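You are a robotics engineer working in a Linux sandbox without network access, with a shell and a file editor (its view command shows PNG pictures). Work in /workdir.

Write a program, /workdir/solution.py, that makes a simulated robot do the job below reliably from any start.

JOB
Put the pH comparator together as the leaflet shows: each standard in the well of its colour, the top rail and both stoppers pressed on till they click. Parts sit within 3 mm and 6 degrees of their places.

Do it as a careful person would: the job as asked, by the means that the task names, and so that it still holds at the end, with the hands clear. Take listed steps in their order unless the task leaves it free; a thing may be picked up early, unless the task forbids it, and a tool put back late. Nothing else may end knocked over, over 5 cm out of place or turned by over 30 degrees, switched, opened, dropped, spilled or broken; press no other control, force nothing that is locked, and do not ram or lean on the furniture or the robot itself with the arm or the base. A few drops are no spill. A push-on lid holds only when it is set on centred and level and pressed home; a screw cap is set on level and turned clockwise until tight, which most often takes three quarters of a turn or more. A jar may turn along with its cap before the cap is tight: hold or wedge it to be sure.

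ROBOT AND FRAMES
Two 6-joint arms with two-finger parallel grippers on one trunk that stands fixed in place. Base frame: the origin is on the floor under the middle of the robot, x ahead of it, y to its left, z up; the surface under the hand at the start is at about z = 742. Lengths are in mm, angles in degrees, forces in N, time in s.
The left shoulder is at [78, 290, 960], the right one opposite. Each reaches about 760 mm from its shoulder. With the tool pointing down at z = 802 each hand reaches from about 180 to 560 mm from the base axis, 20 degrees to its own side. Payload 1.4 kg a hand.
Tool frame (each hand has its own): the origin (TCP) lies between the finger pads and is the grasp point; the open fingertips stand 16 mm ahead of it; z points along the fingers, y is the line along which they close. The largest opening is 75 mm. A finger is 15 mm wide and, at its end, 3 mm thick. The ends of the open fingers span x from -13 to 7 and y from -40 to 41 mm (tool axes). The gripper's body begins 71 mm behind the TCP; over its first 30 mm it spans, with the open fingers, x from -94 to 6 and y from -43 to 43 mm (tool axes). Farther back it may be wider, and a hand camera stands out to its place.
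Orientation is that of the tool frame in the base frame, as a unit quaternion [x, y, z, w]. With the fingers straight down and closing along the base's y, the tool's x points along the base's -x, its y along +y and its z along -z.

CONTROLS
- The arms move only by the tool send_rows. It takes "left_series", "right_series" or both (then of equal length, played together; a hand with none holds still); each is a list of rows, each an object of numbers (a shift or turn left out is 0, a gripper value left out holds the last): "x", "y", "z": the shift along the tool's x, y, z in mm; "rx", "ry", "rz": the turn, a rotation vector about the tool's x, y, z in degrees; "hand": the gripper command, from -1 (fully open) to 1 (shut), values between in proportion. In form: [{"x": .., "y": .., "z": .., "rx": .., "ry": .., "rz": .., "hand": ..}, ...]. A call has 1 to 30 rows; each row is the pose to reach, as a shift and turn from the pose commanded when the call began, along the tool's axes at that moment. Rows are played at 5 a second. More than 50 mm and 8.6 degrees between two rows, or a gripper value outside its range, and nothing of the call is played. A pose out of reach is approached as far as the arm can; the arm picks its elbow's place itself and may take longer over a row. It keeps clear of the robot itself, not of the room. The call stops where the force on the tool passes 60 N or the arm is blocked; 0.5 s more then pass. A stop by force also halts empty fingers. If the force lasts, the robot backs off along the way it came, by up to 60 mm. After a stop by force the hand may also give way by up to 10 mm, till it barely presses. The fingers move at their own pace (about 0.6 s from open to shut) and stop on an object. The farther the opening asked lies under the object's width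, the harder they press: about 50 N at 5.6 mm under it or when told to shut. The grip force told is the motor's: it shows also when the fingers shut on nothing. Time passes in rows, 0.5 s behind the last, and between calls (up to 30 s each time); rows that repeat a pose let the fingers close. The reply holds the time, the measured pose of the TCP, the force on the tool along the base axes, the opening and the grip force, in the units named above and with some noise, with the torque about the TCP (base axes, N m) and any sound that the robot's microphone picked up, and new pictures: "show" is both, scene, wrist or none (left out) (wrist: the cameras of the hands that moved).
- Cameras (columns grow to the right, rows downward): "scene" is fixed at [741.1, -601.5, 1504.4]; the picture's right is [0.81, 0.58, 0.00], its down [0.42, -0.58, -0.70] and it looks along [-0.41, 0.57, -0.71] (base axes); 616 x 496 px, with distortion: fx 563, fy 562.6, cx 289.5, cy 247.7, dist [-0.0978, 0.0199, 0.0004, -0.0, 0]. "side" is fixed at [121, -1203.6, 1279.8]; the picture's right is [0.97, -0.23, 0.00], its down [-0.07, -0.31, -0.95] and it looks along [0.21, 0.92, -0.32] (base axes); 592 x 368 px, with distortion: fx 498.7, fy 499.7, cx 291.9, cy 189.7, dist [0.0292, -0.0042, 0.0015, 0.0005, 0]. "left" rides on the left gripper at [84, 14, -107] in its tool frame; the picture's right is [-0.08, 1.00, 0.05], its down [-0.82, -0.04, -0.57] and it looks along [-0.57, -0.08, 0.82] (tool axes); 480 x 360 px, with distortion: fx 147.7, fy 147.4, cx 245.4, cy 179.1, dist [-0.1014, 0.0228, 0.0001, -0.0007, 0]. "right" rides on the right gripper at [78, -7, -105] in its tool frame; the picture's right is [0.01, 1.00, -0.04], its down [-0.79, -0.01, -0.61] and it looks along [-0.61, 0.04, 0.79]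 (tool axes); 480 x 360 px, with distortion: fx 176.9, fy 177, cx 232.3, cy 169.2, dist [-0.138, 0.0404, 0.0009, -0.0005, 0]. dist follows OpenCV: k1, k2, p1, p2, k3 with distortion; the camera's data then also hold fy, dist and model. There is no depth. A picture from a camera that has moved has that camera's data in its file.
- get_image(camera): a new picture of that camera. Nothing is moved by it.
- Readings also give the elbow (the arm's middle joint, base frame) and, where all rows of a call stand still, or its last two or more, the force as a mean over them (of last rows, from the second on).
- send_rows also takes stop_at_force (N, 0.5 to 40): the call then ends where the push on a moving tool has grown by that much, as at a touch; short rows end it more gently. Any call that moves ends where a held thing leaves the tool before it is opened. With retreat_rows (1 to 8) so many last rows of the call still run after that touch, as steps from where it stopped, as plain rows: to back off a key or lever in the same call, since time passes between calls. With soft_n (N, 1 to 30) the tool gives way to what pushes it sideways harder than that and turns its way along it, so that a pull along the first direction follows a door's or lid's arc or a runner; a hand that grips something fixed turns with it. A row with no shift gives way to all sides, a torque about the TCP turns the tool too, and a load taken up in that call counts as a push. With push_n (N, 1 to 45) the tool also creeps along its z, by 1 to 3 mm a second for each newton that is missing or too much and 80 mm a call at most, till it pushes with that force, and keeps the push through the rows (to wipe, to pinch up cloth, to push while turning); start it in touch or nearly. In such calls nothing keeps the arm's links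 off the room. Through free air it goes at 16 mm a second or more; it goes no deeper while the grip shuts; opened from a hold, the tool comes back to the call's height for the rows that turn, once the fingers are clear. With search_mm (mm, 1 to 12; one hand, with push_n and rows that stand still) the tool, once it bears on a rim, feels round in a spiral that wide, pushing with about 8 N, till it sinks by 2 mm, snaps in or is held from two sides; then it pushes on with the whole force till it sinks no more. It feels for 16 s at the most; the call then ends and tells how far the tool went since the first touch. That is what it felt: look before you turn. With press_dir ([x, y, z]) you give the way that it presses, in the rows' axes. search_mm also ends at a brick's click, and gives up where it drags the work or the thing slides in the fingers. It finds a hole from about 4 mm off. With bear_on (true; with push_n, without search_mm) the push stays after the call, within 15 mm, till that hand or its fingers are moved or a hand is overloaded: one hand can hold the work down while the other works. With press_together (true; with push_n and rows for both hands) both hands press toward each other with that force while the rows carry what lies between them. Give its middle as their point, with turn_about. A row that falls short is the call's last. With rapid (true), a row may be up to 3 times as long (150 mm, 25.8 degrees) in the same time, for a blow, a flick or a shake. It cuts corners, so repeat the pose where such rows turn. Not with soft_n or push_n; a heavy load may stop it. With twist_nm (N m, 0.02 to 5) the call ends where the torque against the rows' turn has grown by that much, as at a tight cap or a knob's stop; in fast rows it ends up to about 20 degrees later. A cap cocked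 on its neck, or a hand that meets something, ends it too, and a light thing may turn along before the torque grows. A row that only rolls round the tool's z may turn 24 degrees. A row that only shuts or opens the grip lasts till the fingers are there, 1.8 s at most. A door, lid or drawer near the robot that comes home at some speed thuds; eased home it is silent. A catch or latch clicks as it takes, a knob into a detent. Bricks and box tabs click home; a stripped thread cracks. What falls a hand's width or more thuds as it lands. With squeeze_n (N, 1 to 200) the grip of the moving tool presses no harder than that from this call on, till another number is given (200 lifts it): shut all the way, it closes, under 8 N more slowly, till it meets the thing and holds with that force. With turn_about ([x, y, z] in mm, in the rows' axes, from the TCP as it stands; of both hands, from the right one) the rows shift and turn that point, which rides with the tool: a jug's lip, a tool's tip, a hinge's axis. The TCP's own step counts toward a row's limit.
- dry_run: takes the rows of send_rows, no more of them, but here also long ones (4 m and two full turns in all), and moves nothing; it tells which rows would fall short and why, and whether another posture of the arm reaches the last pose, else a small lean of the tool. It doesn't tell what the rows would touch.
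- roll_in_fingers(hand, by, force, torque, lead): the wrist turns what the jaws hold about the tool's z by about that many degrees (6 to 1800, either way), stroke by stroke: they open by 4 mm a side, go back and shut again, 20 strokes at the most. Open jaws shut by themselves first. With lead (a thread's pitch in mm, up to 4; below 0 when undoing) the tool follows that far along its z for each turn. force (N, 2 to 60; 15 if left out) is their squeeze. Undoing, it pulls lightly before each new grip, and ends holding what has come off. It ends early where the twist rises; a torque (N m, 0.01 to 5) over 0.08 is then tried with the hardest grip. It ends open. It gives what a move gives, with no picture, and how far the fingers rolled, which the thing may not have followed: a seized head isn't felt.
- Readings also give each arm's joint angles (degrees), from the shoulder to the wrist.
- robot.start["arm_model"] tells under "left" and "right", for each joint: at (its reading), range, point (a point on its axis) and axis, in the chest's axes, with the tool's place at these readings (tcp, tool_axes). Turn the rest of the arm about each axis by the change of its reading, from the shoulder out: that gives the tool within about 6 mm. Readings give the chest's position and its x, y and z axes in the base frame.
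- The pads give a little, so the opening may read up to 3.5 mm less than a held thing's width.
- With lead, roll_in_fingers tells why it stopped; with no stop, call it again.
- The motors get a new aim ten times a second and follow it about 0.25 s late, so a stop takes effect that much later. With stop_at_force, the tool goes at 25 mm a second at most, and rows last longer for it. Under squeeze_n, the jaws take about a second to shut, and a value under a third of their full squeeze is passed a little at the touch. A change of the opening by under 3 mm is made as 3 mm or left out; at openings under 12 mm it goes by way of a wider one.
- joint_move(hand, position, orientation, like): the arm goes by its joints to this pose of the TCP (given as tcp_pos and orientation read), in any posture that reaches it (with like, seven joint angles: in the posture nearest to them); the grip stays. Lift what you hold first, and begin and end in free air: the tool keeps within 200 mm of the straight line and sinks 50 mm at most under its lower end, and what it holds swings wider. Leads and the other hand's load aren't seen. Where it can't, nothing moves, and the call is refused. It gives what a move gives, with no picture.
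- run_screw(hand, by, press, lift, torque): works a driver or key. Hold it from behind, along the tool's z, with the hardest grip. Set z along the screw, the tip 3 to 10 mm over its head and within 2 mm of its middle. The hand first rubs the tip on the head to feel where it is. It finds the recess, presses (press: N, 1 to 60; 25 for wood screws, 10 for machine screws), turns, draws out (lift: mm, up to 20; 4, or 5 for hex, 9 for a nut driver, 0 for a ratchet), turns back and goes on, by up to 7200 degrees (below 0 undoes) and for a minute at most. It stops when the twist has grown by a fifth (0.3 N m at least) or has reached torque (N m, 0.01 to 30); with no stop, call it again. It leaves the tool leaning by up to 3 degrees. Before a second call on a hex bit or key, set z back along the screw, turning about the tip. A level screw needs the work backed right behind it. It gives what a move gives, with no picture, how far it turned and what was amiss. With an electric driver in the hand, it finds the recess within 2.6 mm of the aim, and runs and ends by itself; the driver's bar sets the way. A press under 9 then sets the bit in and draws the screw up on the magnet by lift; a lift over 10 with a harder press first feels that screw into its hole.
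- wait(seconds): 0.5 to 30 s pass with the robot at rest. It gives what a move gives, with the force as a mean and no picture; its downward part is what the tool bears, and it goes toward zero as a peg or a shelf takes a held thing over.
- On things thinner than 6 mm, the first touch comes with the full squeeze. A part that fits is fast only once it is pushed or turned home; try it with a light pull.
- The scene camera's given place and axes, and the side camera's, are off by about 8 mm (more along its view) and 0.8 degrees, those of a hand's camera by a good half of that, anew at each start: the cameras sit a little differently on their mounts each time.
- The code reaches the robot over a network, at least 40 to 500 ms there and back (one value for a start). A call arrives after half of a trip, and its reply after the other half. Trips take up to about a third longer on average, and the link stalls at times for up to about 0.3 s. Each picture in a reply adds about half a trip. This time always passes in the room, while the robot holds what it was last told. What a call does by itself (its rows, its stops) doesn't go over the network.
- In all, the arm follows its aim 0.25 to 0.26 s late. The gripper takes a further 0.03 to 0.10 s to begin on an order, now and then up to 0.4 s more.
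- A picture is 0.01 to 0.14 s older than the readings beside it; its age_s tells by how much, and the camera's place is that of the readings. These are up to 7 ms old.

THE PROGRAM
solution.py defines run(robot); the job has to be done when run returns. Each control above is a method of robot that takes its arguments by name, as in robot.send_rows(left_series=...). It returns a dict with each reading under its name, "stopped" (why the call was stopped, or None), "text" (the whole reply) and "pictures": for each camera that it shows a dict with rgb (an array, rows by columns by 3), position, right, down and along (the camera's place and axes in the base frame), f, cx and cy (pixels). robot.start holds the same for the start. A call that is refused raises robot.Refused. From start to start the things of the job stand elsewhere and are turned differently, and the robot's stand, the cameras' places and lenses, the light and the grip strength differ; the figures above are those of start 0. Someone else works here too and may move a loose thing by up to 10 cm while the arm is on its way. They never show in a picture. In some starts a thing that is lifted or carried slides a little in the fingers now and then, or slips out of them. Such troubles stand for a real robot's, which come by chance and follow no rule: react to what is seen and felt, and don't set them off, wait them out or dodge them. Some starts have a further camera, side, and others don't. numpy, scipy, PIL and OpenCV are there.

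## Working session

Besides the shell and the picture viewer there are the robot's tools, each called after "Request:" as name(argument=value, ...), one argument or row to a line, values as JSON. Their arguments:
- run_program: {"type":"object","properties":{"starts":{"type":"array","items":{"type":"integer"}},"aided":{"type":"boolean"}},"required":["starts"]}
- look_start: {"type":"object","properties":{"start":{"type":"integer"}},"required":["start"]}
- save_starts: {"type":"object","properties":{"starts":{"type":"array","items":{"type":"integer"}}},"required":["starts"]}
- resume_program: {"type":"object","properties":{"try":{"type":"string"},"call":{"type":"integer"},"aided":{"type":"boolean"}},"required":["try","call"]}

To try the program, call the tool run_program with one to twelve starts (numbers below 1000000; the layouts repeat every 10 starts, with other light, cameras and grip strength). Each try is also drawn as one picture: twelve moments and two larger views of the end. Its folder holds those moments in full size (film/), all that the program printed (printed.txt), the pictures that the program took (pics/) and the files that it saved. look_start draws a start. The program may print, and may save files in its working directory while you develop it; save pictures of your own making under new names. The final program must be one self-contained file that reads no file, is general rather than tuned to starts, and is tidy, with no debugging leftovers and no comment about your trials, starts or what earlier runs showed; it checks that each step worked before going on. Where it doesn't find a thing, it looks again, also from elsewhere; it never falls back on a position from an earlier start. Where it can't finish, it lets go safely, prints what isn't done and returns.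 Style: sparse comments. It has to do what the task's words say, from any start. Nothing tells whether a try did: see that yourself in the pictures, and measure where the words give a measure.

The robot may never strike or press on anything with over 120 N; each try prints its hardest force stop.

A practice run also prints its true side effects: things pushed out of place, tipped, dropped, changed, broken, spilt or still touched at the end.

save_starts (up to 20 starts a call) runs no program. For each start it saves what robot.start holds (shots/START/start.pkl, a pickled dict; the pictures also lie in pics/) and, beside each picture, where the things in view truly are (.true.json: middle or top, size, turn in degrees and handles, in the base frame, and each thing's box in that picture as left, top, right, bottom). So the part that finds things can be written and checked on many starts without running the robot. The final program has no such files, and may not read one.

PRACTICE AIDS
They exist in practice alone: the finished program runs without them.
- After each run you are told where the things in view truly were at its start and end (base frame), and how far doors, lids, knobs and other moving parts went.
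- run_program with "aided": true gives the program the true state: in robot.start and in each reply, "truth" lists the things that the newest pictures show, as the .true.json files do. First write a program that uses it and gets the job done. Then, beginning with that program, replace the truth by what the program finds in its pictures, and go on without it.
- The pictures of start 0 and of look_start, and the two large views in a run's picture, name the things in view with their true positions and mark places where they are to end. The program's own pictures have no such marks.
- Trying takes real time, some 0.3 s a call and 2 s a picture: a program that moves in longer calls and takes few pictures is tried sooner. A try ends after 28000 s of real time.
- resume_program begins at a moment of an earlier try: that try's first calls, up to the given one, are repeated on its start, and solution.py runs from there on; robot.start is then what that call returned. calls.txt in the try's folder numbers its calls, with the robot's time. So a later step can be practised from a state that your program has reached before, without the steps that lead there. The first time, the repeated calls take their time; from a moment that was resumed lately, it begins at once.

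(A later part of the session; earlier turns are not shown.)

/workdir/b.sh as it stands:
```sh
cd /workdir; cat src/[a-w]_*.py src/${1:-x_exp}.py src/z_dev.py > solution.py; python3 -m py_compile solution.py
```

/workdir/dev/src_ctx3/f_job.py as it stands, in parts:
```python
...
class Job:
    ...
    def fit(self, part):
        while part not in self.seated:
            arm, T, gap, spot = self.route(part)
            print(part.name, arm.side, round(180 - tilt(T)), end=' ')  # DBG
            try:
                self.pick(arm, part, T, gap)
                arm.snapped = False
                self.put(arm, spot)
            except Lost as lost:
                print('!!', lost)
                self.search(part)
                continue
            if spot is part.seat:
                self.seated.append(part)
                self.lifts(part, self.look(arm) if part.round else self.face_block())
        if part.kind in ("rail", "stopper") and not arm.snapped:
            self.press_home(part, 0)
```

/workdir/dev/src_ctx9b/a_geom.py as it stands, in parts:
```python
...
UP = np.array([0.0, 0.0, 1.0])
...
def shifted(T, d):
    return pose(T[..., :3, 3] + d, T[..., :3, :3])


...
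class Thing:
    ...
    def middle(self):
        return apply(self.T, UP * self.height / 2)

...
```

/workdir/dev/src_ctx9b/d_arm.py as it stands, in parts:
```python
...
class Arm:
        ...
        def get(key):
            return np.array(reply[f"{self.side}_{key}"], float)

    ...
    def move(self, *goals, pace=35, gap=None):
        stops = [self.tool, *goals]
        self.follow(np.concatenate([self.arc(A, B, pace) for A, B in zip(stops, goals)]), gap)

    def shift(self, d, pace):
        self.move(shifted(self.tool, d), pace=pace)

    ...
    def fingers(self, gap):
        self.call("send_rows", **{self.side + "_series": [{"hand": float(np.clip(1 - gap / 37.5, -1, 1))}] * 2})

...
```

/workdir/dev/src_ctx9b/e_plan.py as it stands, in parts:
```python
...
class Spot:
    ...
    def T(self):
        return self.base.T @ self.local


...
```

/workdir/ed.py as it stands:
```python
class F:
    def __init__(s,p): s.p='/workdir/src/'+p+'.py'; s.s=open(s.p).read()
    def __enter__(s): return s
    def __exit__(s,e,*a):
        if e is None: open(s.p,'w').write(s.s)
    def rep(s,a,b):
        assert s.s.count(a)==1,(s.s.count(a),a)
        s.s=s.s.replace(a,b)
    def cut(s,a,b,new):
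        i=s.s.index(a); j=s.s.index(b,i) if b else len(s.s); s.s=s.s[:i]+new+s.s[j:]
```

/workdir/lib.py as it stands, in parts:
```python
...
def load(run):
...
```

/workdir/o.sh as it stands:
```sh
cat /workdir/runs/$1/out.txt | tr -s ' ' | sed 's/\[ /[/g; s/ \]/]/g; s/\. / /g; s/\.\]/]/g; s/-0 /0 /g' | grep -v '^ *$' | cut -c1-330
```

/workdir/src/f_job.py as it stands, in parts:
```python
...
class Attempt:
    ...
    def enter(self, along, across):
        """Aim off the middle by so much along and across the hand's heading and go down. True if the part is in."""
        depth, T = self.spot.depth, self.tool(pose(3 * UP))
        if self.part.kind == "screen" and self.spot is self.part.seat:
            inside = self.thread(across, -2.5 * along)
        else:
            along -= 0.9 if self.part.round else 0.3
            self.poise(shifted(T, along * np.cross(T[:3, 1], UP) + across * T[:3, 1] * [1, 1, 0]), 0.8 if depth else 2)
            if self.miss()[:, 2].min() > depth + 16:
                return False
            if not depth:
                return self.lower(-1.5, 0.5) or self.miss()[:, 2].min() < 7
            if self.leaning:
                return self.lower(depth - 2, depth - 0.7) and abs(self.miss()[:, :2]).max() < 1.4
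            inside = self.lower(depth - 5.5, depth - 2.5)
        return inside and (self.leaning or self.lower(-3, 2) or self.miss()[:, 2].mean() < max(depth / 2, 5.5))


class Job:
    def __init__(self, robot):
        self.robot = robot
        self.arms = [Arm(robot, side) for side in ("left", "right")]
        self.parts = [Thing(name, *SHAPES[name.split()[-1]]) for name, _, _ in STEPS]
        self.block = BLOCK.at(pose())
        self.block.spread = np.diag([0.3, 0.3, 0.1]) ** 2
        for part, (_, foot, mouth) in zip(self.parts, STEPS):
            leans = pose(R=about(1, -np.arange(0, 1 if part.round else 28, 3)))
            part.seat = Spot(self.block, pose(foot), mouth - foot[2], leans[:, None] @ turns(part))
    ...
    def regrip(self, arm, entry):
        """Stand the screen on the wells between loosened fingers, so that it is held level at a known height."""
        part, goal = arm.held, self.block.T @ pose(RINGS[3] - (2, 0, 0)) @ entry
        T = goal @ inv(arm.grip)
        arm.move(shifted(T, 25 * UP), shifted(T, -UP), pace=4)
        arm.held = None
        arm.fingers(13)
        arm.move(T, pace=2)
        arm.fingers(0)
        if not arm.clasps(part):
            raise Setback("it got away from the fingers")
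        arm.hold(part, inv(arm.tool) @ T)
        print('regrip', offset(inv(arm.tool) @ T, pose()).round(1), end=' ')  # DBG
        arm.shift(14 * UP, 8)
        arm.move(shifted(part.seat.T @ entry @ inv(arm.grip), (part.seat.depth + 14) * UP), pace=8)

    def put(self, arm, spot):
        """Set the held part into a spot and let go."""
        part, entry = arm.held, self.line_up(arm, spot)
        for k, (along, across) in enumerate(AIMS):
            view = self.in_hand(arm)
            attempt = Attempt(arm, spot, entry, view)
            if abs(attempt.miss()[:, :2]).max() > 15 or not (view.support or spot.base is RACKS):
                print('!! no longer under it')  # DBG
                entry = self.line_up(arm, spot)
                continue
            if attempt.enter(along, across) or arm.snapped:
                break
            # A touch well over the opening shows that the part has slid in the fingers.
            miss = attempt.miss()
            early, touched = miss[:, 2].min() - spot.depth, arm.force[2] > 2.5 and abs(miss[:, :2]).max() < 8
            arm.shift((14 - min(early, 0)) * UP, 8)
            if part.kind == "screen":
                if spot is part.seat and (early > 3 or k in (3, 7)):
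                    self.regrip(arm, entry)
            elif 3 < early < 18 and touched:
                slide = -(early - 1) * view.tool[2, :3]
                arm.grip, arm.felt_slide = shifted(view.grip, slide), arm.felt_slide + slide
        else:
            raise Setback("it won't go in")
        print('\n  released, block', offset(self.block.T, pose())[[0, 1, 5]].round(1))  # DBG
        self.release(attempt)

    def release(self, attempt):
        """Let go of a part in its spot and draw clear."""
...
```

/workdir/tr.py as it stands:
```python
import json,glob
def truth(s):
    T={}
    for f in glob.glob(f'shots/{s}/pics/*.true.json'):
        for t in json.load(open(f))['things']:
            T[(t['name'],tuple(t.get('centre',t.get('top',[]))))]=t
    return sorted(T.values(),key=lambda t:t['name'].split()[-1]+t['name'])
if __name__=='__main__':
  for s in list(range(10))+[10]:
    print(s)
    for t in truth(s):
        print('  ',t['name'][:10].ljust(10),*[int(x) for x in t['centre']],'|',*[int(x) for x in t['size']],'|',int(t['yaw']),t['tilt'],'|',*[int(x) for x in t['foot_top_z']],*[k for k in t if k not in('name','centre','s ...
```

```bash
cd /workdir && cat lib.py | head -60; cat src/z_dev.py; grep -n "hand\": 0.65\|0.65" runs/046_start137/calls.txt | head -5; sed -n 95,125p runs/046_start137/calls.txt | cut -c1-200
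```

```text
import glob,pickle,sys,json
for f in sorted(glob.glob('/workdir/src/[a-w]_*.py')): exec(compile(open(f).read(),f,'exec'))
from PIL import Image
from tr import truth
np.set_printoptions(suppress=True,precision=2,linewidth=200)
SURVEYS={s:f'runs/009_start{s}' for s in (0,2,3,4,5,7,9)}; SURVEYS.update({1:'runs/008_start1',6:'runs/007_start6',8:'runs/007_start8'})
class FakeRobot:
    def __init__(s,start): s.start=start
def load(run):
    L=pickle.load(open(run+'/log.pkl','rb'))
    arms={s:Arm(FakeRobot(L['log'][0][2]),s) for s in('left','right')}
    views=[]
    for d in L['views']:
        v=View(L['log'][d['i']][2]['pictures'][d['side']]); a=arms[d['side']]
        a.x,a.gap,a.kit,a.bracket=d['x'],d['gap'],d['kit'],d['bracket']
        v.mask=a.hand_mask(v); v.__dict__.update(d); views.append(v)
    return L,views,arms
def draw(v,things,S=3,box=None,others=(),gamma=1,col=(0,255,0)):
    im=(255*(v.image/255)**gamma).astype(np.uint8)
    if box is None: box=(0,0,*v.size)
    l,t,r,b=map(int,box)
    M=np.array([[S,0,(0.5-l)*S-0.5],[0,S,(0.5-t)*S-0.5]],float)
    im=cv2.warpAffine(im,M,(int((r-l)*S),int((b-t)*S)),flags=cv2.INTER_CUBIC)
    for th in things:
        X=apply(th.T,th.edges(v.eye)[:,:3]); X=X[v.sees(X,others)]
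        for u in v.project(X): cv2.circle(im,tuple(((u@M[:,:2].T+M[:,2])*16).round().astype(int).tolist()),12,col,-1,cv2.LINE_AA,4)
    return im
def around(v,X,half):
    u=v.project(np.array(X,float)).round(); h=np.broadcast_to(half,2); return (*(u-h),*(u+h))
def sheet(ims,cols,out='v/a.png',labels=None):
    h=max(i.shape[0] for i in ims); w=max(i.shape[1] for i in ims)
    M=np.zeros((h*((len(ims)+cols-1)//cols),w*cols,3),np.uint8)
    for k,i in enumerate(ims):
        i=np.ascontiguousarray(np.clip(i,0,255).astype(np.uint8))
        if i.ndim==2: i=np.dstack([i]*3)
        if labels: cv2.putText(i,str(labels[k]),(2,11),0,0.4,(0,0,0),3); cv2.putText(i,str(labels[k]),(2,11),0,0.4,(255,255,0),1)
        M[k//cols*h:k//cols*h+i.shape[0],k%cols*w:k%cols*w+i.shape[1]]=i
    Image.fromarray(M).save(out)
def all_edges(th,eye):
    e=apply(inv(th.T),eye); E=np.concatenate([s.edges(e,th.spacing) for s in th.solids]+th.marks)
    return np.c_[apply(th.T,E[:,:3]),E[:,3:]@th.T[:3,:3].T]
def fit_shape(make,p,views,others=(),reaches=(4,3,2,2),prior=3,maxd=400):
    p=np.array(p,float);p0=p.copy()
    for reach in reaches:
        H=np.eye(len(p))/np.square(prior); b=H@(p0-p); th=make(p); ths=[make(p+1e-4*e) for e in np.eye(len(p))]
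        for v in views:
            E=all_edges(th,v.eye); ok=v.sees(E[:,:3],others)&~th.hides(v.eye,E[:,:3],-0.25)&(norm(E[:,:3]-v.eye,axis=1)<maxd)
            if ok.sum()<5: continue
            u,n,w=v.match(E[ok,:3],E[ok,3:],reach)
            r=((v.project(E[ok,:3])-u)*n).sum(1); w=w/(1+(r/(0.22*reach))**2)
            try: A=np.array([(((v.project(all_edges(t,v.eye)[ok,:3])-u)*n).sum(1)-r)/1e-4 for t in ths]).T
            except IndexError: continue
            H+=A.T@(A*w[:,None])/.36; b-=A.T@(w*r)/.36
        p=p+np.linalg.solve(H,b)
    return p,np.sqrt(np.diag(inv(H)))
def replay(run,others=()):
    L=pickle.load(open(run+'/log.pkl','rb')); R=FakeRobot(L['log'][0][2])
    arms={s:Arm(R,s) for s in('left','right')}; views=[]
    for d in L['views']:
        a=arms[d['side']]; a.q,a.lag,a.gap,a.kit=d['q'],d['lag'],d['gap'],d['kit']

DEV = {}
main = globals().get("main", run)


def run(robot):
    import pickle, traceback, time
    np.set_printoptions(suppress=True, precision=2, linewidth=220, legacy='1.25')
    for c in ("scene", "left", "right"):
        if c not in robot.start["pictures"]:
            o = robot.wait(seconds=0.5)
            robot.start.update({k: v for k, v in o.items() if k not in ("pictures", "truth")})
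            robot.start["pictures"].update(robot.get_image(camera=c)["pictures"])
    log = [("start", {}, robot.start)]

    class Spy:
        start, Refused = robot.start, robot.Refused

        def __getattr__(self, name):
            def call(**k):
                o = getattr(robot, name)(**k)
                log.append((name, k, o))
                ex = [l for l in o['text'].split('\n') if l and not l.startswith(('left', 'right', 'chest', 'clock', 'stops so far', 'stopped'))]
                if name != 'get_image' and (ex or o['stopped']): print('<<', len(log) - 1, name, (o['stopped'] or '')[:75], *ex, '>>')
                return o
            return call
    DEV['log'] = log
    views, moves = [], []
    look, send = Arm.look, Arm.send

    def spy_look(self, *a, **k):
        v = look(self, *a, **k)
        v.index = len(log) - 1
        views.append(dict(i=len(log) - 1, side=self.side, T=v.T, tool=v.tool, q=self.q, lag=self.lag, x=self.x, gap=self.gap, support=v.support, kit=self.kit, model=self.tool, bracket=self.bracket,
                          held=self.held and self.held.name, grip=self.grip, block=a[0].T, parts={p.name: p.T for p in a[1]}))
        return v

    def spy_send(self, commands, *a, **k):
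        q0 = self.q
        o = send(self, commands, *a, **k)
        moves.append(dict(i=len(log) - 1, side=self.side, q0=q0, cmd=np.array(commands), q=self.q, loads=self.linkage.loads(self.q), synced=self.synced, tool=self.tool, force=self.force))
        return o
    Arm.look, Arm.send = spy_look, spy_send
    t0 = time.process_time()
    import contextlib
    with open('out.txt', 'w') as fh:
        try:
            with contextlib.redirect_stdout(fh):
                main(Spy())
        except BaseException:
            fh.write(traceback.format_exc())
            print(traceback.format_exc()[-130:])
    print(DEV.get('summary', ''), end=' ')
    print('cpu', round(time.process_time() - t0), 'pics', len(views))
    pickle.dump(dict(log=log, views=views, moves=moves, notes=DEV.get('notes')), open("log.pkl", "wb"))
220:220 653.4 s send_rows
95 289.2 s send_rows
96 289.5 s get_image
97 321.5 s joint_move
98 322.6 s joint_move
99 329.5 s send_rows
100 332.4 s send_rows
101 332.7 s get_image
102 335.1 s send_rows
103 338.0 s send_rows
104 339.5 s send_rows
105 342.2 s send_rows
106 345.3 s send_rows
107 352.1 s send_rows
108 357.4 s send_rows
109 360.5 s send_rows
110 363.5 s send_rows
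111 366.6 s send_rows
112 369.6 s send_rows
113 369.9 s get_image
114 372.8 s send_rows
115 373.3 s get_image
116 376.5 s send_rows
117 379.6 s send_rows
118 382.6 s send_rows
119 385.6 s send_rows
120 388.7 s send_rows
121 395.6 s send_rows
122 400.8 s send_rows
123 403.1 s send_rows
124 408.6 s send_rows
125 410.0 s send_rows
```

```bash
cd /workdir && export OMP_NUM_THREADS=1 OPENBLAS_NUM_THREADS=1; cat > t1.py <<'E'
from lib import *
for run in ('046_start137','046_start130','046_start121'):
    L=pickle.load(open('runs/'+run+'/log.pkl','rb'))
    log=L['log']; mv={m['i']:m for m in L['moves']}
    for i,(n,k,o) in enumerate(log):
        if n=='send_rows':
            s=[x for x in k if x.endswith('_series')][0]; side=s.split('_')[0]
            if abs(k[s][0].get('hand',9)-(1-13/37.5))<1e-6 and len(k[s])==2:
                print(run,i)
                for j in range(i-8,i+5):
                    n2,k2,o2=log[j]
                    if n2!='send_rows': continue
                    m=mv.get(j)
                    print(j,len(k2[s]),o2[side+'_tcp_pos'],o2[side+'_wrist_force'],o2[side+'_finger_gap'], *( (m['tool'][:3,3].round(1),(m['cmd'][-1]-m['q']).round(2)) if m else ()))
E
python3 t1.py
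```

```text
046_start137 125
117 11 [555.5, -210.5, 820.3] [0.9, 0.6, 2.8] 2.9 [ 9.9 -0.9 82.6] [-0.52  1.79  0.69 -1.39 -1.55 -1.16]
118 11 [556.0, -210.7, 820.3] [-0.4, 2.0, 3.9] 2.9 [10.4 -1.  82.7] [-0.54  1.99  0.73 -1.44 -1.69 -1.22]
119 11 [555.8, -210.1, 820.0] [-0.5, 0.3, 4.0] 2.9 [10.1 -0.4 82.3] [-0.69  2.01  1.01 -1.77 -1.9  -1.36]
120 11 [555.6, -210.7, 819.4] [-0.4, 1.2, 5.9] 2.9 [10.  -1.  81.7] [-0.74  2.07  1.12 -1.94 -2.17 -1.62]
121 30 [557.4, -210.4, 820.0] [-7.5, 0.4, 1.8] 2.9
122 22 [563.0, -211.2, 821.4] [-6.9, -0.4, 1.6] 2.9 [17.7 -0.7 82.4] [-0.44  2.61 -1.84  0.93 -1.58 -1.27]
123 7 [565.8, -210.8, 841.9] [1.3, 0.8, -2.1] 2.9 [ 19.9  -0.1 101.7] [-0.28 -2.26 -1.3   0.9  -1.   -0.79]
124 23 [544.9, -208.6, 818.6] [0.6, -0.8, 1.9] 2.9 [ 0.5 -2.4 79.8] [ 0.3   1.69  0.99 -1.32  0.57  0.57]
125 2 [544.9, -208.6, 815.3] [-1.2, -1.0, -0.1] 12.8
126 7 [548.6, -210.6, 822.8] [5.5, 1.0, 0.2] 12.8 [ 3.1 -1.8 83.1] [-0.38 -1.62  0.75 -0.61 -1.01 -0.88]
127 2 [548.9, -210.5, 822.8] [6.5, 0.8, 0.5] 2.9
128 6 [550.7, -210.3, 842.5] [-1.0, 0.4, -2.2] 2.9 [  5.2  -1.2 102.4] [-0.28 -2.   -1.65  1.02 -1.01 -0.8 ]
129 6 [561.3, -211.6, 839.3] [-8.1, -0.8, -1.6] 2.9 [16.  -1.2 99.8] [-0.3   1.77 -2.22  1.31 -0.97 -0.71]
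046_start130 123
115 9 [502.1, -24.3, 846.6] [4.2, 2.5, -2.0] 3.4 [14.9 -2.8 86.8] [-0.51 -2.45  0.04 -0.54 -1.07 -0.75]
117 11 [493.5, -23.4, 839.6] [0.1, -0.1, 2.2] 3.4 [ 7.7 -1.1 81.4] [-0.62  1.41  0.15 -1.06 -1.38 -1.17]
118 11 [495.7, -24.2, 841.3] [0.7, 1.8, 4.9] 3.4 [ 9.7 -2.  83.1] [-0.54  1.38  0.82 -1.82 -1.52 -1.24]
119 30 [496.2, -23.3, 839.9] [-5.5, -2.6, 0.5] 3.4
120 23 [502.0, -23.6, 840.7] [-6.5, -2.1, 1.1] 3.4 [15.6 -1.8 82.7] [-0.72  2.45 -1.52  0.36 -2.29 -1.08]
121 6 [501.5, -24.9, 855.0] [-0.8, -0.3, -3.1] 3.4 [14.7 -3.  94.8] [-0.29 -2.61 -1.77  0.71 -1.   -0.51]
122 21 [483.5, -24.5, 838.5] [5.2, 1.3, 9.3] 3.4 [-0.5 -4.1 80.7] [ 0.34  1.56  1.53 -2.12  0.5   0.63]
123 2 [484.4, -23.8, 832.1] [-0.2, -0.5, 1.2] 13.4
124 8 [486.4, -25.3, 836.5] [-2.5, -0.7, 0.2] 13.4 [ 1.  -2.2 78.9] [-0.49  1.5  -0.97  0.84 -1.39 -1.07]
125 2 [486.3, -25.3, 836.5] [-3.4, 0.0, 1.3] 3.4
126 6 [487.0, -27.1, 853.0] [1.5, 0.3, -2.9] 3.4 [ 0.9 -4.1 93.1] [-0.22 -2.65 -1.09  0.13 -1.11 -0.5 ]
127 6 [500.7, -24.1, 850.4] [-6.6, -2.5, -2.0] 3.4 [14.3 -2.1 92.2] [-0.47  1.37 -1.86  0.8  -1.05 -0.74]
046_start121 212
204 10 [609.0, 142.1, 809.5] [2.2, -0.7, 0.1] 2.8 [12.3 49.5 74.7] [-0.51  1.    1.26 -1.52 -1.63 -0.73]
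205 11 [608.1, 143.0, 811.1] [-0.9, 0.5, 1.5] 2.8 [11.5 50.5 76.4] [-0.43  1.48  0.42 -1.07 -1.43 -0.65]
206 24 [607.1, 143.3, 805.5] [-7.0, 0.6, -0.7] 2.8 [10.5 51.  70.5] [-0.38  1.54 -1.34  0.32 -1.42 -0.68]
207 30 [607.6, 139.9, 803.6] [-3.1, 1.1, 0.6] 2.8 [12.  50.7 68.3] [ 0.55  1.45 -0.85 -1.15 -0.57  0.57]
208 30 [606.3, 145.7, 805.1] [-2.8, 1.0, -0.6] 2.8
209 12 [608.6, 141.6, 805.0] [-1.8, 0.8, 0.3] 2.8 [13.3 52.2 69.6] [ 0.62  1.3  -0.15 -1.76 -0.97  0.67]
210 7 [608.7, 141.9, 822.1] [0.3, 0.2, -2.6] 2.8 [13.  52.5 85.3] [ 0.43 -2.72 -1.06  0.43 -1.44  0.55]
211 22 [594.6, 140.0, 812.8] [-0.2, 0.2, 1.1] 2.8 [-1.4 51.3 77.6] [ 0.42  2.19  0.25 -0.14  0.68 -0.61]
212 2 [592.6, 140.6, 805.2] [-1.7, 1.4, 0.7] 12.8
213 7 [593.2, 140.1, 807.9] [-4.4, 0.3, 0.1] 12.8 [-2.5 51.5 72.7] [ 0.41  1.2  -0.92  0.92  0.67  0.83]
214 2 [593.1, 140.0, 807.9] [-4.6, 1.3, 0.7] 2.8
215 6 [594.7, 141.0, 824.0] [-0.1, -0.7, -2.8] 2.8 [-1.4 52.3 87.3] [ 0.41 -2.44 -1.17  0.68  0.36  0.77]
216 6 [609.0, 144.0, 823.1] [-7.2, 0.4, -0.2] 2.8 [12.5 51.1 87.8] [-0.49  1.62 -1.37  0.58 -1.52 -0.61]
```

```bash
cd /workdir && cat > e2.py <<'E'
from ed import F
with F('f_job') as f:
    f.rep('''        arm.move(shifted(T, 25 * UP), shifted(T, -UP), pace=4)
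        arm.held = None
        arm.fingers(13)
        arm.move(T, pace=2)
''','''        arm.move(shifted(T, 25 * UP), shifted(T, -2 * UP), pace=4)
        arm.held = None
        arm.fingers(13)
''')
    f.rep('''< max(depth / 2, 5.5))

''','''< max(depth / 2, 5.5))

    def draw_back(self):
        """The loose block creeps away under misses. Draw it back by a part that stands near its middle."""
        arm, block, start = self.arm, self.spot.base, self.arm.tool
        crept = block.T[:3, 3]
        if self.part.kind in ("standard", "cell") and abs(self.spot.local[1, 3]) < 35 and norm(crept) > 10:
            arm.shift(-11 * crept / norm(crept), 2)
            block.T = shifted(block.T, (arm.tool - start)[:3, 3] * [0.8, 0.8, 0])
            print('DRAW', crept.round(1), (arm.tool - start)[:3, 3].round(1), arm.force, end=' ')  # DBG

''')
    f.rep('''        self.release(attempt)
''','''        if spot is part.seat:
            attempt.draw_back()
        self.release(attempt)
''')
E
python3 e2.py && sh b.sh x_full
```

```text
(no output)
```

Request:
run_program(
  starts=[133,121,143,141,153,113],
)

```text
start 133: the program ran to its end; ended at 1056 s after 337 calls; force stops 0; side effects: none; picture: runs/047_start133/film.png
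truly, at the start (base frame, mm): green standard middle [438.0, 276.0, 782.0], turned 120.0 degrees; purple standard middle [562.0, 246.0, 782.0], turned -86.0 degrees; orange standard middle [558.0, 306.0, 782.0], turned -140.0 degrees; blue standard middle [604.0, 336.0, 782.0], turned 45.0 degrees; red standard middle [486.0, 323.0, 782.0], turned -20.0 degrees; teal standard middle [496.0, 266.0, 782.0], turned -31.0 degrees; yellow standard middle [451.0, 239.0, 782.0], turned 77.0 degrees; opal screen middle [490.0, -255.0, 781.0], turned 107.0 degrees; comparator cell middle [543.0, -324.0, 777.0], turned 74.0 degrees; comparator cell middle [440.0, -342.0, 770.0], turned 47.0 degrees; indicator bottle middle [630.0, -398.0, 773.0], turned 150.0 degrees; top rail middle [502.0, 215.0, 760.0], turned 6.0 degrees; cell stopper middle [526.0, -164.0, 762.0], turned 165.0 degrees; cell stopper middle [425.0, -122.0, 755.0], turned -49.0 degrees
truly, at the end (base frame, mm): green standard middle [438.0, 276.0, 782.0], turned 120.0 degrees; purple standard middle [562.0, 246.0, 782.0], turned -86.0 degrees; orange standard middle [558.0, 306.0, 782.0], turned -140.0 degrees; blue standard middle [604.0, 336.0, 782.0], turned 45.0 degrees; red standard middle [486.0, 323.0, 782.0], turned -20.0 degrees; teal standard middle [496.0, 266.0, 782.0], turned -31.0 degrees; yellow standard middle [451.0, 239.0, 782.0], turned 77.0 degrees; opal screen middle [650.0, 35.0, 755.0], turned -88.0 degrees; comparator cell middle [543.0, -324.0, 777.0], turned 74.0 degrees; comparator cell middle [440.0, -342.0, 770.0], turned 47.0 degrees; indicator bottle middle [630.0, -398.0, 773.0], turned 150.0 degrees; top rail middle [502.0, 215.0, 760.0], turned 6.0 degrees; cell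 stopper middle [526.0, -164.0, 762.0], turned 165.0 degrees; cell stopper middle [425.0, -122.0, 755.0], turned -49.0 degrees
opal screen purple standard cpu 313 pics 102

start 121: the program ran to its end; ended at 2001 s after 731 calls; force stops 0; side effects: none; picture: runs/047_start121/film.png
truly, at the start (base frame, mm): green standard middle [527.0, 326.0, 770.0], turned -56.0 degrees; purple standard middle [563.0, 368.0, 770.0], turned 59.0 degrees; orange standard middle [464.0, 378.0, 770.0], turned 34.0 degrees; blue standard middle [519.0, 386.0, 770.0], turned -36.0 degrees; red standard middle [416.0, 311.0, 770.0], turned -153.0 degrees; teal standard middle [383.0, 365.0, 770.0], turned 88.0 degrees; yellow standard middle [472.0, 318.0, 770.0], turned -47.0 degrees; opal screen middle [482.0, -166.0, 769.0], turned 98.0 degrees; comparator cell middle [452.0, -141.0, 765.0], turned 152.0 degrees; comparator cell middle [546.0, -194.0, 765.0], turned 168.0 degrees; indicator bottle middle [604.0, -293.0, 761.0], turned 162.0 degrees; top rail middle [419.0, 170.0, 751.0], turned 108.0 degrees; cell stopper middle [674.0, -158.0, 750.0], turned -10.0 degrees; cell stopper middle [544.0, -299.0, 743.0], turned -167.0 degrees
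truly, at the end (base frame, mm): green standard middle [611.0, 101.0, 777.0], turned -48.0 degrees; purple standard middle [621.0, 12.0, 777.0], turned 68.0 degrees; orange standard middle [605.0, 160.0, 777.0], turned 32.0 degrees; blue standard middle [617.0, 41.0, 777.0], turned -48.0 degrees; red standard middle [602.0, 190.0, 777.0], turned -132.0 degrees; teal standard middle [615.0, 71.0, 777.0], turned 64.0 degrees; yellow standard middle [608.0, 130.0, 777.0], turned -39.0 degrees; opal screen middle [626.0, 101.0, 776.0], turned 96.0 degrees; comparator cell middle [569.0, 111.0, 773.0], turned 180.0 degrees; comparator cell middle [564.0, 170.0, 773.0], turned -159.0 degrees; indicator bottle middle [579.0, 30.0, 775.0], turned -159.0 degrees; top rail middle [611.0, 101.0, 809.0], turned 96.0 degrees; cell stopper middle [569.0, 111.0, 799.0], turned 28.0 degrees; cell stopper middle [564.0, 170.0, 799.0], turned -112.0 degrees
DONE cpu 201 pics 162

start 143: the program ran to its end; ended at 2037 s after 793 calls; force stops 0; side effects: none; picture: runs/047_start143/film.png
truly, at the start (base frame, mm): green standard middle [438.0, 276.0, 782.0], turned 120.0 degrees; purple standard middle [562.0, 246.0, 782.0], turned -86.0 degrees; orange standard middle [558.0, 306.0, 782.0], turned -140.0 degrees; blue standard middle [604.0, 336.0, 782.0], turned 45.0 degrees; red standard middle [486.0, 323.0, 782.0], turned -20.0 degrees; teal standard middle [496.0, 266.0, 782.0], turned -31.0 degrees; yellow standard middle [451.0, 239.0, 782.0], turned 77.0 degrees; opal screen middle [490.0, -255.0, 781.0], turned 107.0 degrees; comparator cell middle [543.0, -324.0, 777.0], turned 74.0 degrees; comparator cell middle [440.0, -342.0, 770.0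], turned 47.0 degrees; indicator bottle middle [630.0, -398.0, 773.0], turned 150.0 degrees; top rail middle [501.0, 215.0, 760.0], turned 6.0 degrees; cell stopper middle [526.0, -164.0, 762.0], turned 165.0 degrees; cell stopper middle [425.0, -122.0, 755.0], turned -49.0 degrees; brown work board middle [583.0, 11.0, 758.0], turned -86.0 degrees; comparator block middle [607.0, 12.0, 786.0], turned -86.0 degrees
truly, at the end (base frame, mm): green standard middle [609.0, -1.0, 789.0], turned 134.0 degrees; purple standard middle [624.0, -88.0, 789.0], turned -136.0 degrees; orange standard middle [599.0, 58.0, 789.0], turned -137.0 degrees; blue standard middle [619.0, -59.0, 789.0], turned 44.0 degrees; red standard middle [594.0, 88.0, 789.0], turned -24.0 degrees; teal standard middle [614.0, -29.0, 789.0], turned -46.0 degrees; yellow standard middle [604.0, 29.0, 789.0], turned 89.0 degrees; opal screen middle [624.0, 1.0, 788.0], turned -80.0 degrees; comparator cell middle [567.0, 7.0, 785.0], turned 111.0 degrees; comparator cell middle [558.0, 65.0, 785.0], turned 97.0 degrees; indicator bottle middle [582.0, -73.0, 787.0], turned 175.0 degrees; top rail middle [609.0, -1.0, 821.0], turned -80.0 degrees; cell stopper middle [567.0, 7.0, 811.0], turned -167.0 degrees; cell stopper middle [558.0, 65.0, 811.0], turned -63.0 degrees
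DONE cpu 180 pics 138

start 141: the program ran to its end; ended at 1276 s after 530 calls; force stops 0; side effects: none; picture: runs/047_start141/film.png
truly, at the start (base frame, mm): green standard middle [527.0, 326.0, 770.0], turned -56.0 degrees; purple standard middle [563.0, 368.0, 770.0], turned 59.0 degrees; orange standard middle [464.0, 378.0, 770.0], turned 34.0 degrees; blue standard middle [519.0, 386.0, 770.0], turned -36.0 degrees; red standard middle [416.0, 311.0, 770.0], turned -153.0 degrees; teal standard middle [383.0, 365.0, 770.0], turned 88.0 degrees; yellow standard middle [472.0, 318.0, 770.0], turned -47.0 degrees; opal screen middle [482.0, -166.0, 769.0], turned 98.0 degrees; comparator cell middle [452.0, -141.0, 765.0], turned 152.0 degrees; comparator cell middle [546.0, -194.0, 765.0], turned 168.0 degrees; indicator bottle middle [604.0, -293.0, 761.0], turned 162.0 degrees; top rail middle [419.0, 170.0, 751.0], turned 108.0 degrees; cell stopper middle [674.0, -158.0, 750.0], turned -10.0 degrees; cell stopper middle [544.0, -299.0, 743.0], turned -167.0 degrees
truly, at the end (base frame, mm): green standard middle [603.0, 96.0, 777.0], turned -45.0 degrees; purple standard middle [616.0, 8.0, 777.0], turned 65.0 degrees; orange standard middle [594.0, 155.0, 777.0], turned 34.0 degrees; blue standard middle [612.0, 37.0, 777.0], turned -36.0 degrees; red standard middle [589.0, 184.0, 777.0], turned -141.0 degrees; teal standard middle [608.0, 67.0, 777.0], turned 50.0 degrees; yellow standard middle [598.0, 126.0, 777.0], turned -36.0 degrees; opal screen middle [618.0, 99.0, 776.0], turned 99.0 degrees; comparator cell middle [553.0, 164.0, 773.0], turned -177.0 degrees; comparator cell middle [562.0, 105.0,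 773.0], turned -160.0 degrees; indicator bottle middle [574.0, 24.0, 775.0], turned -167.0 degrees; top rail middle [603.0, 96.0, 809.0], turned 99.0 degrees; cell stopper middle [562.0, 105.0, 799.0], turned 21.0 degrees; cell stopper middle [553.0, 164.0, 799.0], turned -126.0 degrees
DONE cpu 121 pics 107

start 153: the program ran to its end; ended at 1734 s after 505 calls; force stops 0; side effects: none; picture: runs/047_start153/film.png
truly, at the start (base frame, mm): green standard middle [438.0, 276.0, 782.0], turned 120.0 degrees; purple standard middle [562.0, 246.0, 782.0], turned -86.0 degrees; orange standard middle [558.0, 306.0, 782.0], turned -140.0 degrees; blue standard middle [604.0, 336.0, 782.0], turned 45.0 degrees; red standard middle [486.0, 323.0, 782.0], turned -20.0 degrees; teal standard middle [496.0, 266.0, 782.0], turned -31.0 degrees; yellow standard middle [451.0, 239.0, 782.0], turned 77.0 degrees; opal screen middle [490.0, -255.0, 781.0], turned 107.0 degrees; comparator cell middle [543.0, -324.0, 777.0], turned 74.0 degrees; comparator cell middle [440.0, -342.0, 770.0], turned 47.0 degrees; indicator bottle middle [630.0, -398.0, 773.0], turned 150.0 degrees; top rail middle [502.0, 215.0, 760.0], turned 6.0 degrees; cell stopper middle [526.0, -164.0, 762.0], turned 165.0 degrees; cell stopper middle [425.0, -122.0, 755.0], turned -49.0 degrees; brown work board middle [583.0, 11.0, 758.0], turned -86.0 degrees; comparator block middle [607.0, 12.0, 786.0], turned -86.0 degrees
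truly, at the end (base frame, mm): green standard middle [438.0, 276.0, 782.0], turned 120.0 degrees; purple standard middle [562.0, 246.0, 782.0], turned -86.0 degrees; orange standard middle [558.0, 306.0, 782.0], turned -140.0 degrees; blue standard middle [604.0, 336.0, 782.0], turned 45.0 degrees; red standard middle [486.0, 323.0, 782.0], turned -20.0 degrees; teal standard middle [497.0, 266.0, 782.0], turned -31.0 degrees; yellow standard middle [452.0, 239.0, 782.0], turned 77.0 degrees; opal screen middle [609.0, 45.0, 781.0], turned -87.0 degrees; comparator cell middle [543.0, -324.0, 777.0], turned 74.0 degrees; comparator cell middle [440.0, -342.0, 770.0], turned 47.0 degrees; indicator bottle middle [630.0, -398.0, 773.0], turned 150.0 degrees; top rail middle [501.0, 215.0, 760.0], turned 6.0 degrees; cell stopper middle [526.0, -164.0, 762.0], turned 165.0 degrees; cell stopper middle [425.0, -122.0, 755.0], turned -49.0 degrees
opal screen purple standard cpu 638 pics 199

start 113: the program ran to its end; ended at 1618 s after 671 calls; force stops 0; side effects: none; picture: runs/047_start113/film.png
truly, at the start (base frame, mm): green standard middle [438.0, 276.0, 782.0], turned 120.0 degrees; purple standard middle [562.0, 246.0, 782.0], turned -86.0 degrees; orange standard middle [558.0, 306.0, 782.0], turned -140.0 degrees; blue standard middle [604.0, 336.0, 782.0], turned 45.0 degrees; red standard middle [486.0, 323.0, 782.0], turned -20.0 degrees; teal standard middle [496.0, 266.0, 782.0], turned -31.0 degrees; yellow standard middle [451.0, 239.0, 782.0], turned 77.0 degrees; opal screen middle [490.0, -255.0, 781.0], turned 107.0 degrees; comparator cell middle [543.0, -324.0, 777.0], turned 74.0 degrees; comparator cell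 middle [440.0, -342.0, 770.0], turned 47.0 degrees; indicator bottle middle [630.0, -398.0, 773.0], turned 150.0 degrees; top rail middle [501.0, 215.0, 760.0], turned 6.0 degrees; cell stopper middle [526.0, -164.0, 762.0], turned 165.0 degrees; cell stopper middle [425.0, -122.0, 755.0], turned -49.0 degrees
truly, at the end (base frame, mm): green standard middle [657.0, 15.0, 789.0], turned 118.0 degrees; purple standard middle [677.0, -71.0, 789.0], turned -121.0 degrees; orange standard middle [642.0, 73.0, 789.0], turned -131.0 degrees; blue standard middle [670.0, -42.0, 789.0], turned 3.0 degrees; red standard middle [635.0, 102.0, 789.0], turned -9.0 degrees; teal standard middle [664.0, -14.0, 789.0], turned -67.0 degrees; yellow standard middle [650.0, 44.0, 789.0], turned 93.0 degrees; opal screen middle [671.0, 18.0, 788.0], turned -76.0 degrees; comparator cell middle [614.0, 20.0, 785.0], turned 108.0 degrees; comparator cell middle [600.0, 78.0, 785.0], turned 85.0 degrees; indicator bottle middle [633.0, -58.0, 787.0], turned -170.0 degrees; top rail middle [656.0, 15.0, 821.0], turned -76.0 degrees; cell stopper middle [614.0, 20.0, 811.0], turned -156.0 degrees; cell stopper middle [600.0, 78.0, 811.0], turned -68.0 degrees
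DONE cpu 161 pics 130
```

```bash
cd /workdir; for s in 133 153; do echo == $s; sh o.sh 047_start$s | cut -c1-260 | head -70; done
```

```text
== 133
opal screen right 27 22 3.1 0.8 check [-0.6 -0.1 -0.3] 0.56 0.76 1.3 gap 2.9 off [0.4 -1.3 0.1]
 lean 27 4.8 4.8 1.9 
 in hand [0.4 -0.2 0.1 0.2 -0.3 0.4] 0.58 0.68 0.8 at [1.5 0.6 21.5 1.4 0.6 21.9] rub [3.7 1.8 20.4 3.9 1.8 20.4] 
 in hand [0.5 -0.2 0 0.1 -0.3 0.5] 0.59 0.68 1.2 1.6 1.2 0.8 at [0.4 0.7 20.8 0.5 0.7 20.9] rub [1.3 0.3 16.3 1.5 0.3 17.4] 
 in hand [0.5 0 0.1 0.1 -0.4 0.4] 0.57 0.68 1.8 0.5 at [0.2 -0.1 22 0.2 -0.1 21.1] rub [1.6 0.7 17.5 1.7 0.7 18.2] 
 in hand [0.4 -0.2 0.1 0.1 -0.4 0.4] 0.59 0.66 1.4 1.2 1.3 1.2 0.5 at [2.1 -0.3 20.8 2.2 -0.3 20.5] rub [2.1 0.1 17.5 2 0.1 17.6] gap 2.9 off [1.6 6.6 -1.4]
regrip [1.6 6.6 -1.4 -1.7 0.9 -0.1] 
 in hand [0 -0.3 0.2 -0.2 -0.3 0.3] 0.58 0.57 2.8 1.4 1.1 0.5 at [1.2 -0.6 21.8 1.2 -0.6 21.5] rub [3.1 1 20.6 2.9 1 20.3] 
 in hand [0 -0.4 0.2 0 -0.3 0.3] 0.58 0.63 2.2 1.4 1.2 1.1 at [1.4 1.9 22.4 0.9 1.9 23] rub [3.8 4.4 21.9 6.3 4.4 22] gap 2.9 off [1.8 6.7 -2.4]
regrip [1.8 6.7 -2.4 -1.7 0.8 0.3] 
 in hand [-0.3 -0.4 0.1 -0.1 0 0.3] 0.5 0.69 1.2 1.7 2.1 1.5 1.3 1.0 at [-0.3 0.3 22.5 -0.9 0.3 22.1] rub [3.8 2.7 21.9 4.4 2.7 21.5] gap 2.9 off [2.8 7.4 -3.2]
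regrip [2.8 7.4 -3.2 -1.8 0.8 0.4] 
 in hand [0.4 -0.6 0.1 -0.3 -0.4 0.5] 0.46 0.66 2.7 2.7 1.9 1.7 2.2 2.3 1.1 at [3.2 1 22.2 2.8 1 22.6] rub [-3.5 -3.1 5.5 -3.8 -3.1 9.2] !! it got away from the fingers
opal screen: it got away from the fingers
found [29 19 3] 90 -2
opal screen: no hand reaches the place to press
opal screen: no hand reaches the place to press
opal screen: no hand reaches the place to press
opal screen: no hand reaches the place to press
opal screen: no hand reaches the place to press
opal screen: no hand reaches the place to press
opal screen: no hand reaches the place to press
opal screen: no hand reaches the place to press
opal screen: no hand can take it from there
found [29 20 3] 90 -182
opal screen: no hand reaches the place to press
opal screen: no hand reaches the place to press
opal screen: no hand reaches the place to press
opal screen: no hand reaches the place to press
opal screen: no hand reaches the place to press
opal screen: no hand reaches the place to press
opal screen: no hand reaches the place to press
opal screen: no hand reaches the place to press
opal screen: no hand can take it from there
found [29 19 3] 90 -2
opal screen: no hand reaches the place to press
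opal screen: no hand reaches the place to press
opal screen: no hand reaches the place to press
opal screen: no hand reaches the place to press
opal screen: no hand reaches the place to press
opal screen: no hand reaches the place to press
opal screen: no hand reaches the place to press
opal screen: no hand reaches the place to press
opal screen: no hand can take it from there
found [29 20 2] 90 -182
opal screen: no hand reaches the place to press
opal screen: no hand reaches the place to press
opal screen: no hand reaches the place to press
opal screen: no hand reaches the place to press
opal screen: no hand reaches the place to press
opal screen: no hand reaches the place to press
opal screen: no hand reaches the place to press
opal screen: no hand reaches the place to press
opal screen: no hand can take it from there
found [30 19 3] 90 -2
opal screen: no hand reaches the place to press
opal screen: no hand reaches the place to press
opal screen: no hand reaches the place to press
opal screen: no hand reaches the place to press
opal screen: no hand reaches the place to press
opal screen: no hand reaches the place to press
opal screen: no hand reaches the place to press
opal screen: no hand reaches the place to press
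opal screen: no hand can take it from there
found [29 20 3] 90 -182
opal screen: no hand reaches the place to press
opal screen: no hand reaches the place to press
opal screen: no hand reaches the place to press
opal screen: no hand reaches the place to press
opal screen: no hand reaches the place to press
== 153
opal screen right 27 22 2.1 0.8 check [-0.3 0 -0.4] 0.47 0.69 0.6 gap 3.0 off [-0.6 -0.3 0]
 lean 27 8.6 2.5 1.1 lean 27 8.1 1.6 
 in hand [-0.1 -0.1 0 1.8 0 -0.4] 0.43 0.6 10.5 at [10.7 -0.5 28.6 10.1 -0.5 27.4] rub [11.2 -0.4 22 9.2 -0.4 21.5] gap 3.0 off [1.1 9.9 -0.6]
regrip [1.1 9.9 -0.6 -2.6 -0.3 -0.1] 
 in hand [0.2 -1 0.1 -0.5 -0.2 0.4] 0.46 0.62 3.7 3.5 2.4 5.1 4.7 3.9 3.6 3.5 3.5 at [3.9 1.7 25 3.4 1.7 24.8] rub [5.6 2.3 25.9 5.2 2.3 24.7] !! it got away from the fingers
opal screen: it got away from the fingers
found [147 88 -6] 90 0
opal screen: no hand reaches the place to press
opal screen: no hand reaches the place to press
opal screen: no hand reaches the place to press
opal screen: no hand reaches the place to press
opal screen: no hand reaches the place to press
opal screen: no hand reaches the place to press
opal screen: no hand reaches the place to press
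opal screen: no hand reaches the place to press
opal screen: no hand can take it from there
Stopped: the opal screen is nowhere to be seen.
Not in place: opal screen, purple standard, blue standard, teal standard, green standard, yellow standard, orange standard, red standard, top rail, middle cell, outer cell, middle stopper, outer stopper, indicator bottle
```

```bash
cd /workdir && for d in runs/047_start*; do echo -n "$d: "; sh o.sh $(basename $d) | grep -o 'released, block \[.*\]\|DRAW.*' | sed 's/released, block //;s/ lifts.*//' | tr -s ' ' | tr '\n' ' '; echo; done | cut -c1-620
```

```text
runs/047_start113: [1.7 0.4 -0.2] [9.6 1.4 1.6] [22.1 1.8 6.6] [21.8 1.8 6.7] [34.1 2.6 11] [33.9 2.5 11] [36.4 3.7 11.4] DRAW [36.4 3.7 0] [-6 -2.2 2.7] [7.6 3.5 -1.7] [32.8 1.8 10.1] DRAW [32.8 1.8 0] [-5.6 0.8 3.4] [5.8 -2.4 -1.5] [28.9 1.7 11] DRAW [28.9 1.7 0] [-5.4 -0.3 7.3] [7 -3 -1.7] [29 1.8 11.1] [28.9 1.5 11] [28.6 1.9 10.9] [33.4 -0.6 10.6] DRAW [33.4 -0.6 0] [-1.7 -0.7 5.5] [7.2 4.4 -1.4] [33.8 -0.6 10.2] [34.4 -0.2 10] [34.6 -0.3 9.9] [34.5 -0.5 9.9] 
runs/047_start121: [-4 2 1.4] [-2.7 1.1 1.5] [-2.5 1 1.5] [-2.2 0.7 1.3] [-1.9 0.4 1.3] [-1.9 0.3 1.4] [-1.8 0.2 1.3] [-1.7 0 1.3] [-1.8 0.3 1.3] [-1.1 0.5 1.3] [5.8 3.2 -0.8] [7.2 4 -1.7] [7.6 3.5 -1.7] [7.3 3.4 -1.6] [7.9 3 -1.8] 
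runs/047_start133: 
runs/047_start141: [0.2 -0.1 -0.1] [-0.5 0.4 0.1] [-0.3 0.1 0.2] [1.6 -0.3 0.4] [1.8 -0.3 0.4] [1.5 -0.3 0.4] [1.6 -0.6 0.5] [1.6 -0.6 0.5] [0.8 -0.3 0.5] [-0.9 0 0.9] [-0.6 -0.5 0.9] [-0.8 0.2 0.9] [-1.7 -0.4 1.1] [-0.9 -0.5 0.9] 
runs/047_start143: [0.2 -0.2 0] [2 0.3 0.6] [2.5 0.6 0.6] [2.9 0 0.7] [2.7 -0.2 0.7] [2.8 -0.2 0.7] [3.5 -0.6 0.6] [3.3 -0.3 0.7] [3.2 -0.4 0.6] [-12.7 -15 4.7] [-18 -13.5 6.7] [-17.5 -13.7 6.9] DRAW [-17.5 -13.7 0] [3.5 1.7 0.7] [-6.7 -6 0.7] [-15.1 -12.8 6.2] [-15.1 -12.9 6.1] [-15.1 -12.8 6] [-14.7 -13 6] 
runs/047_start153: 
```

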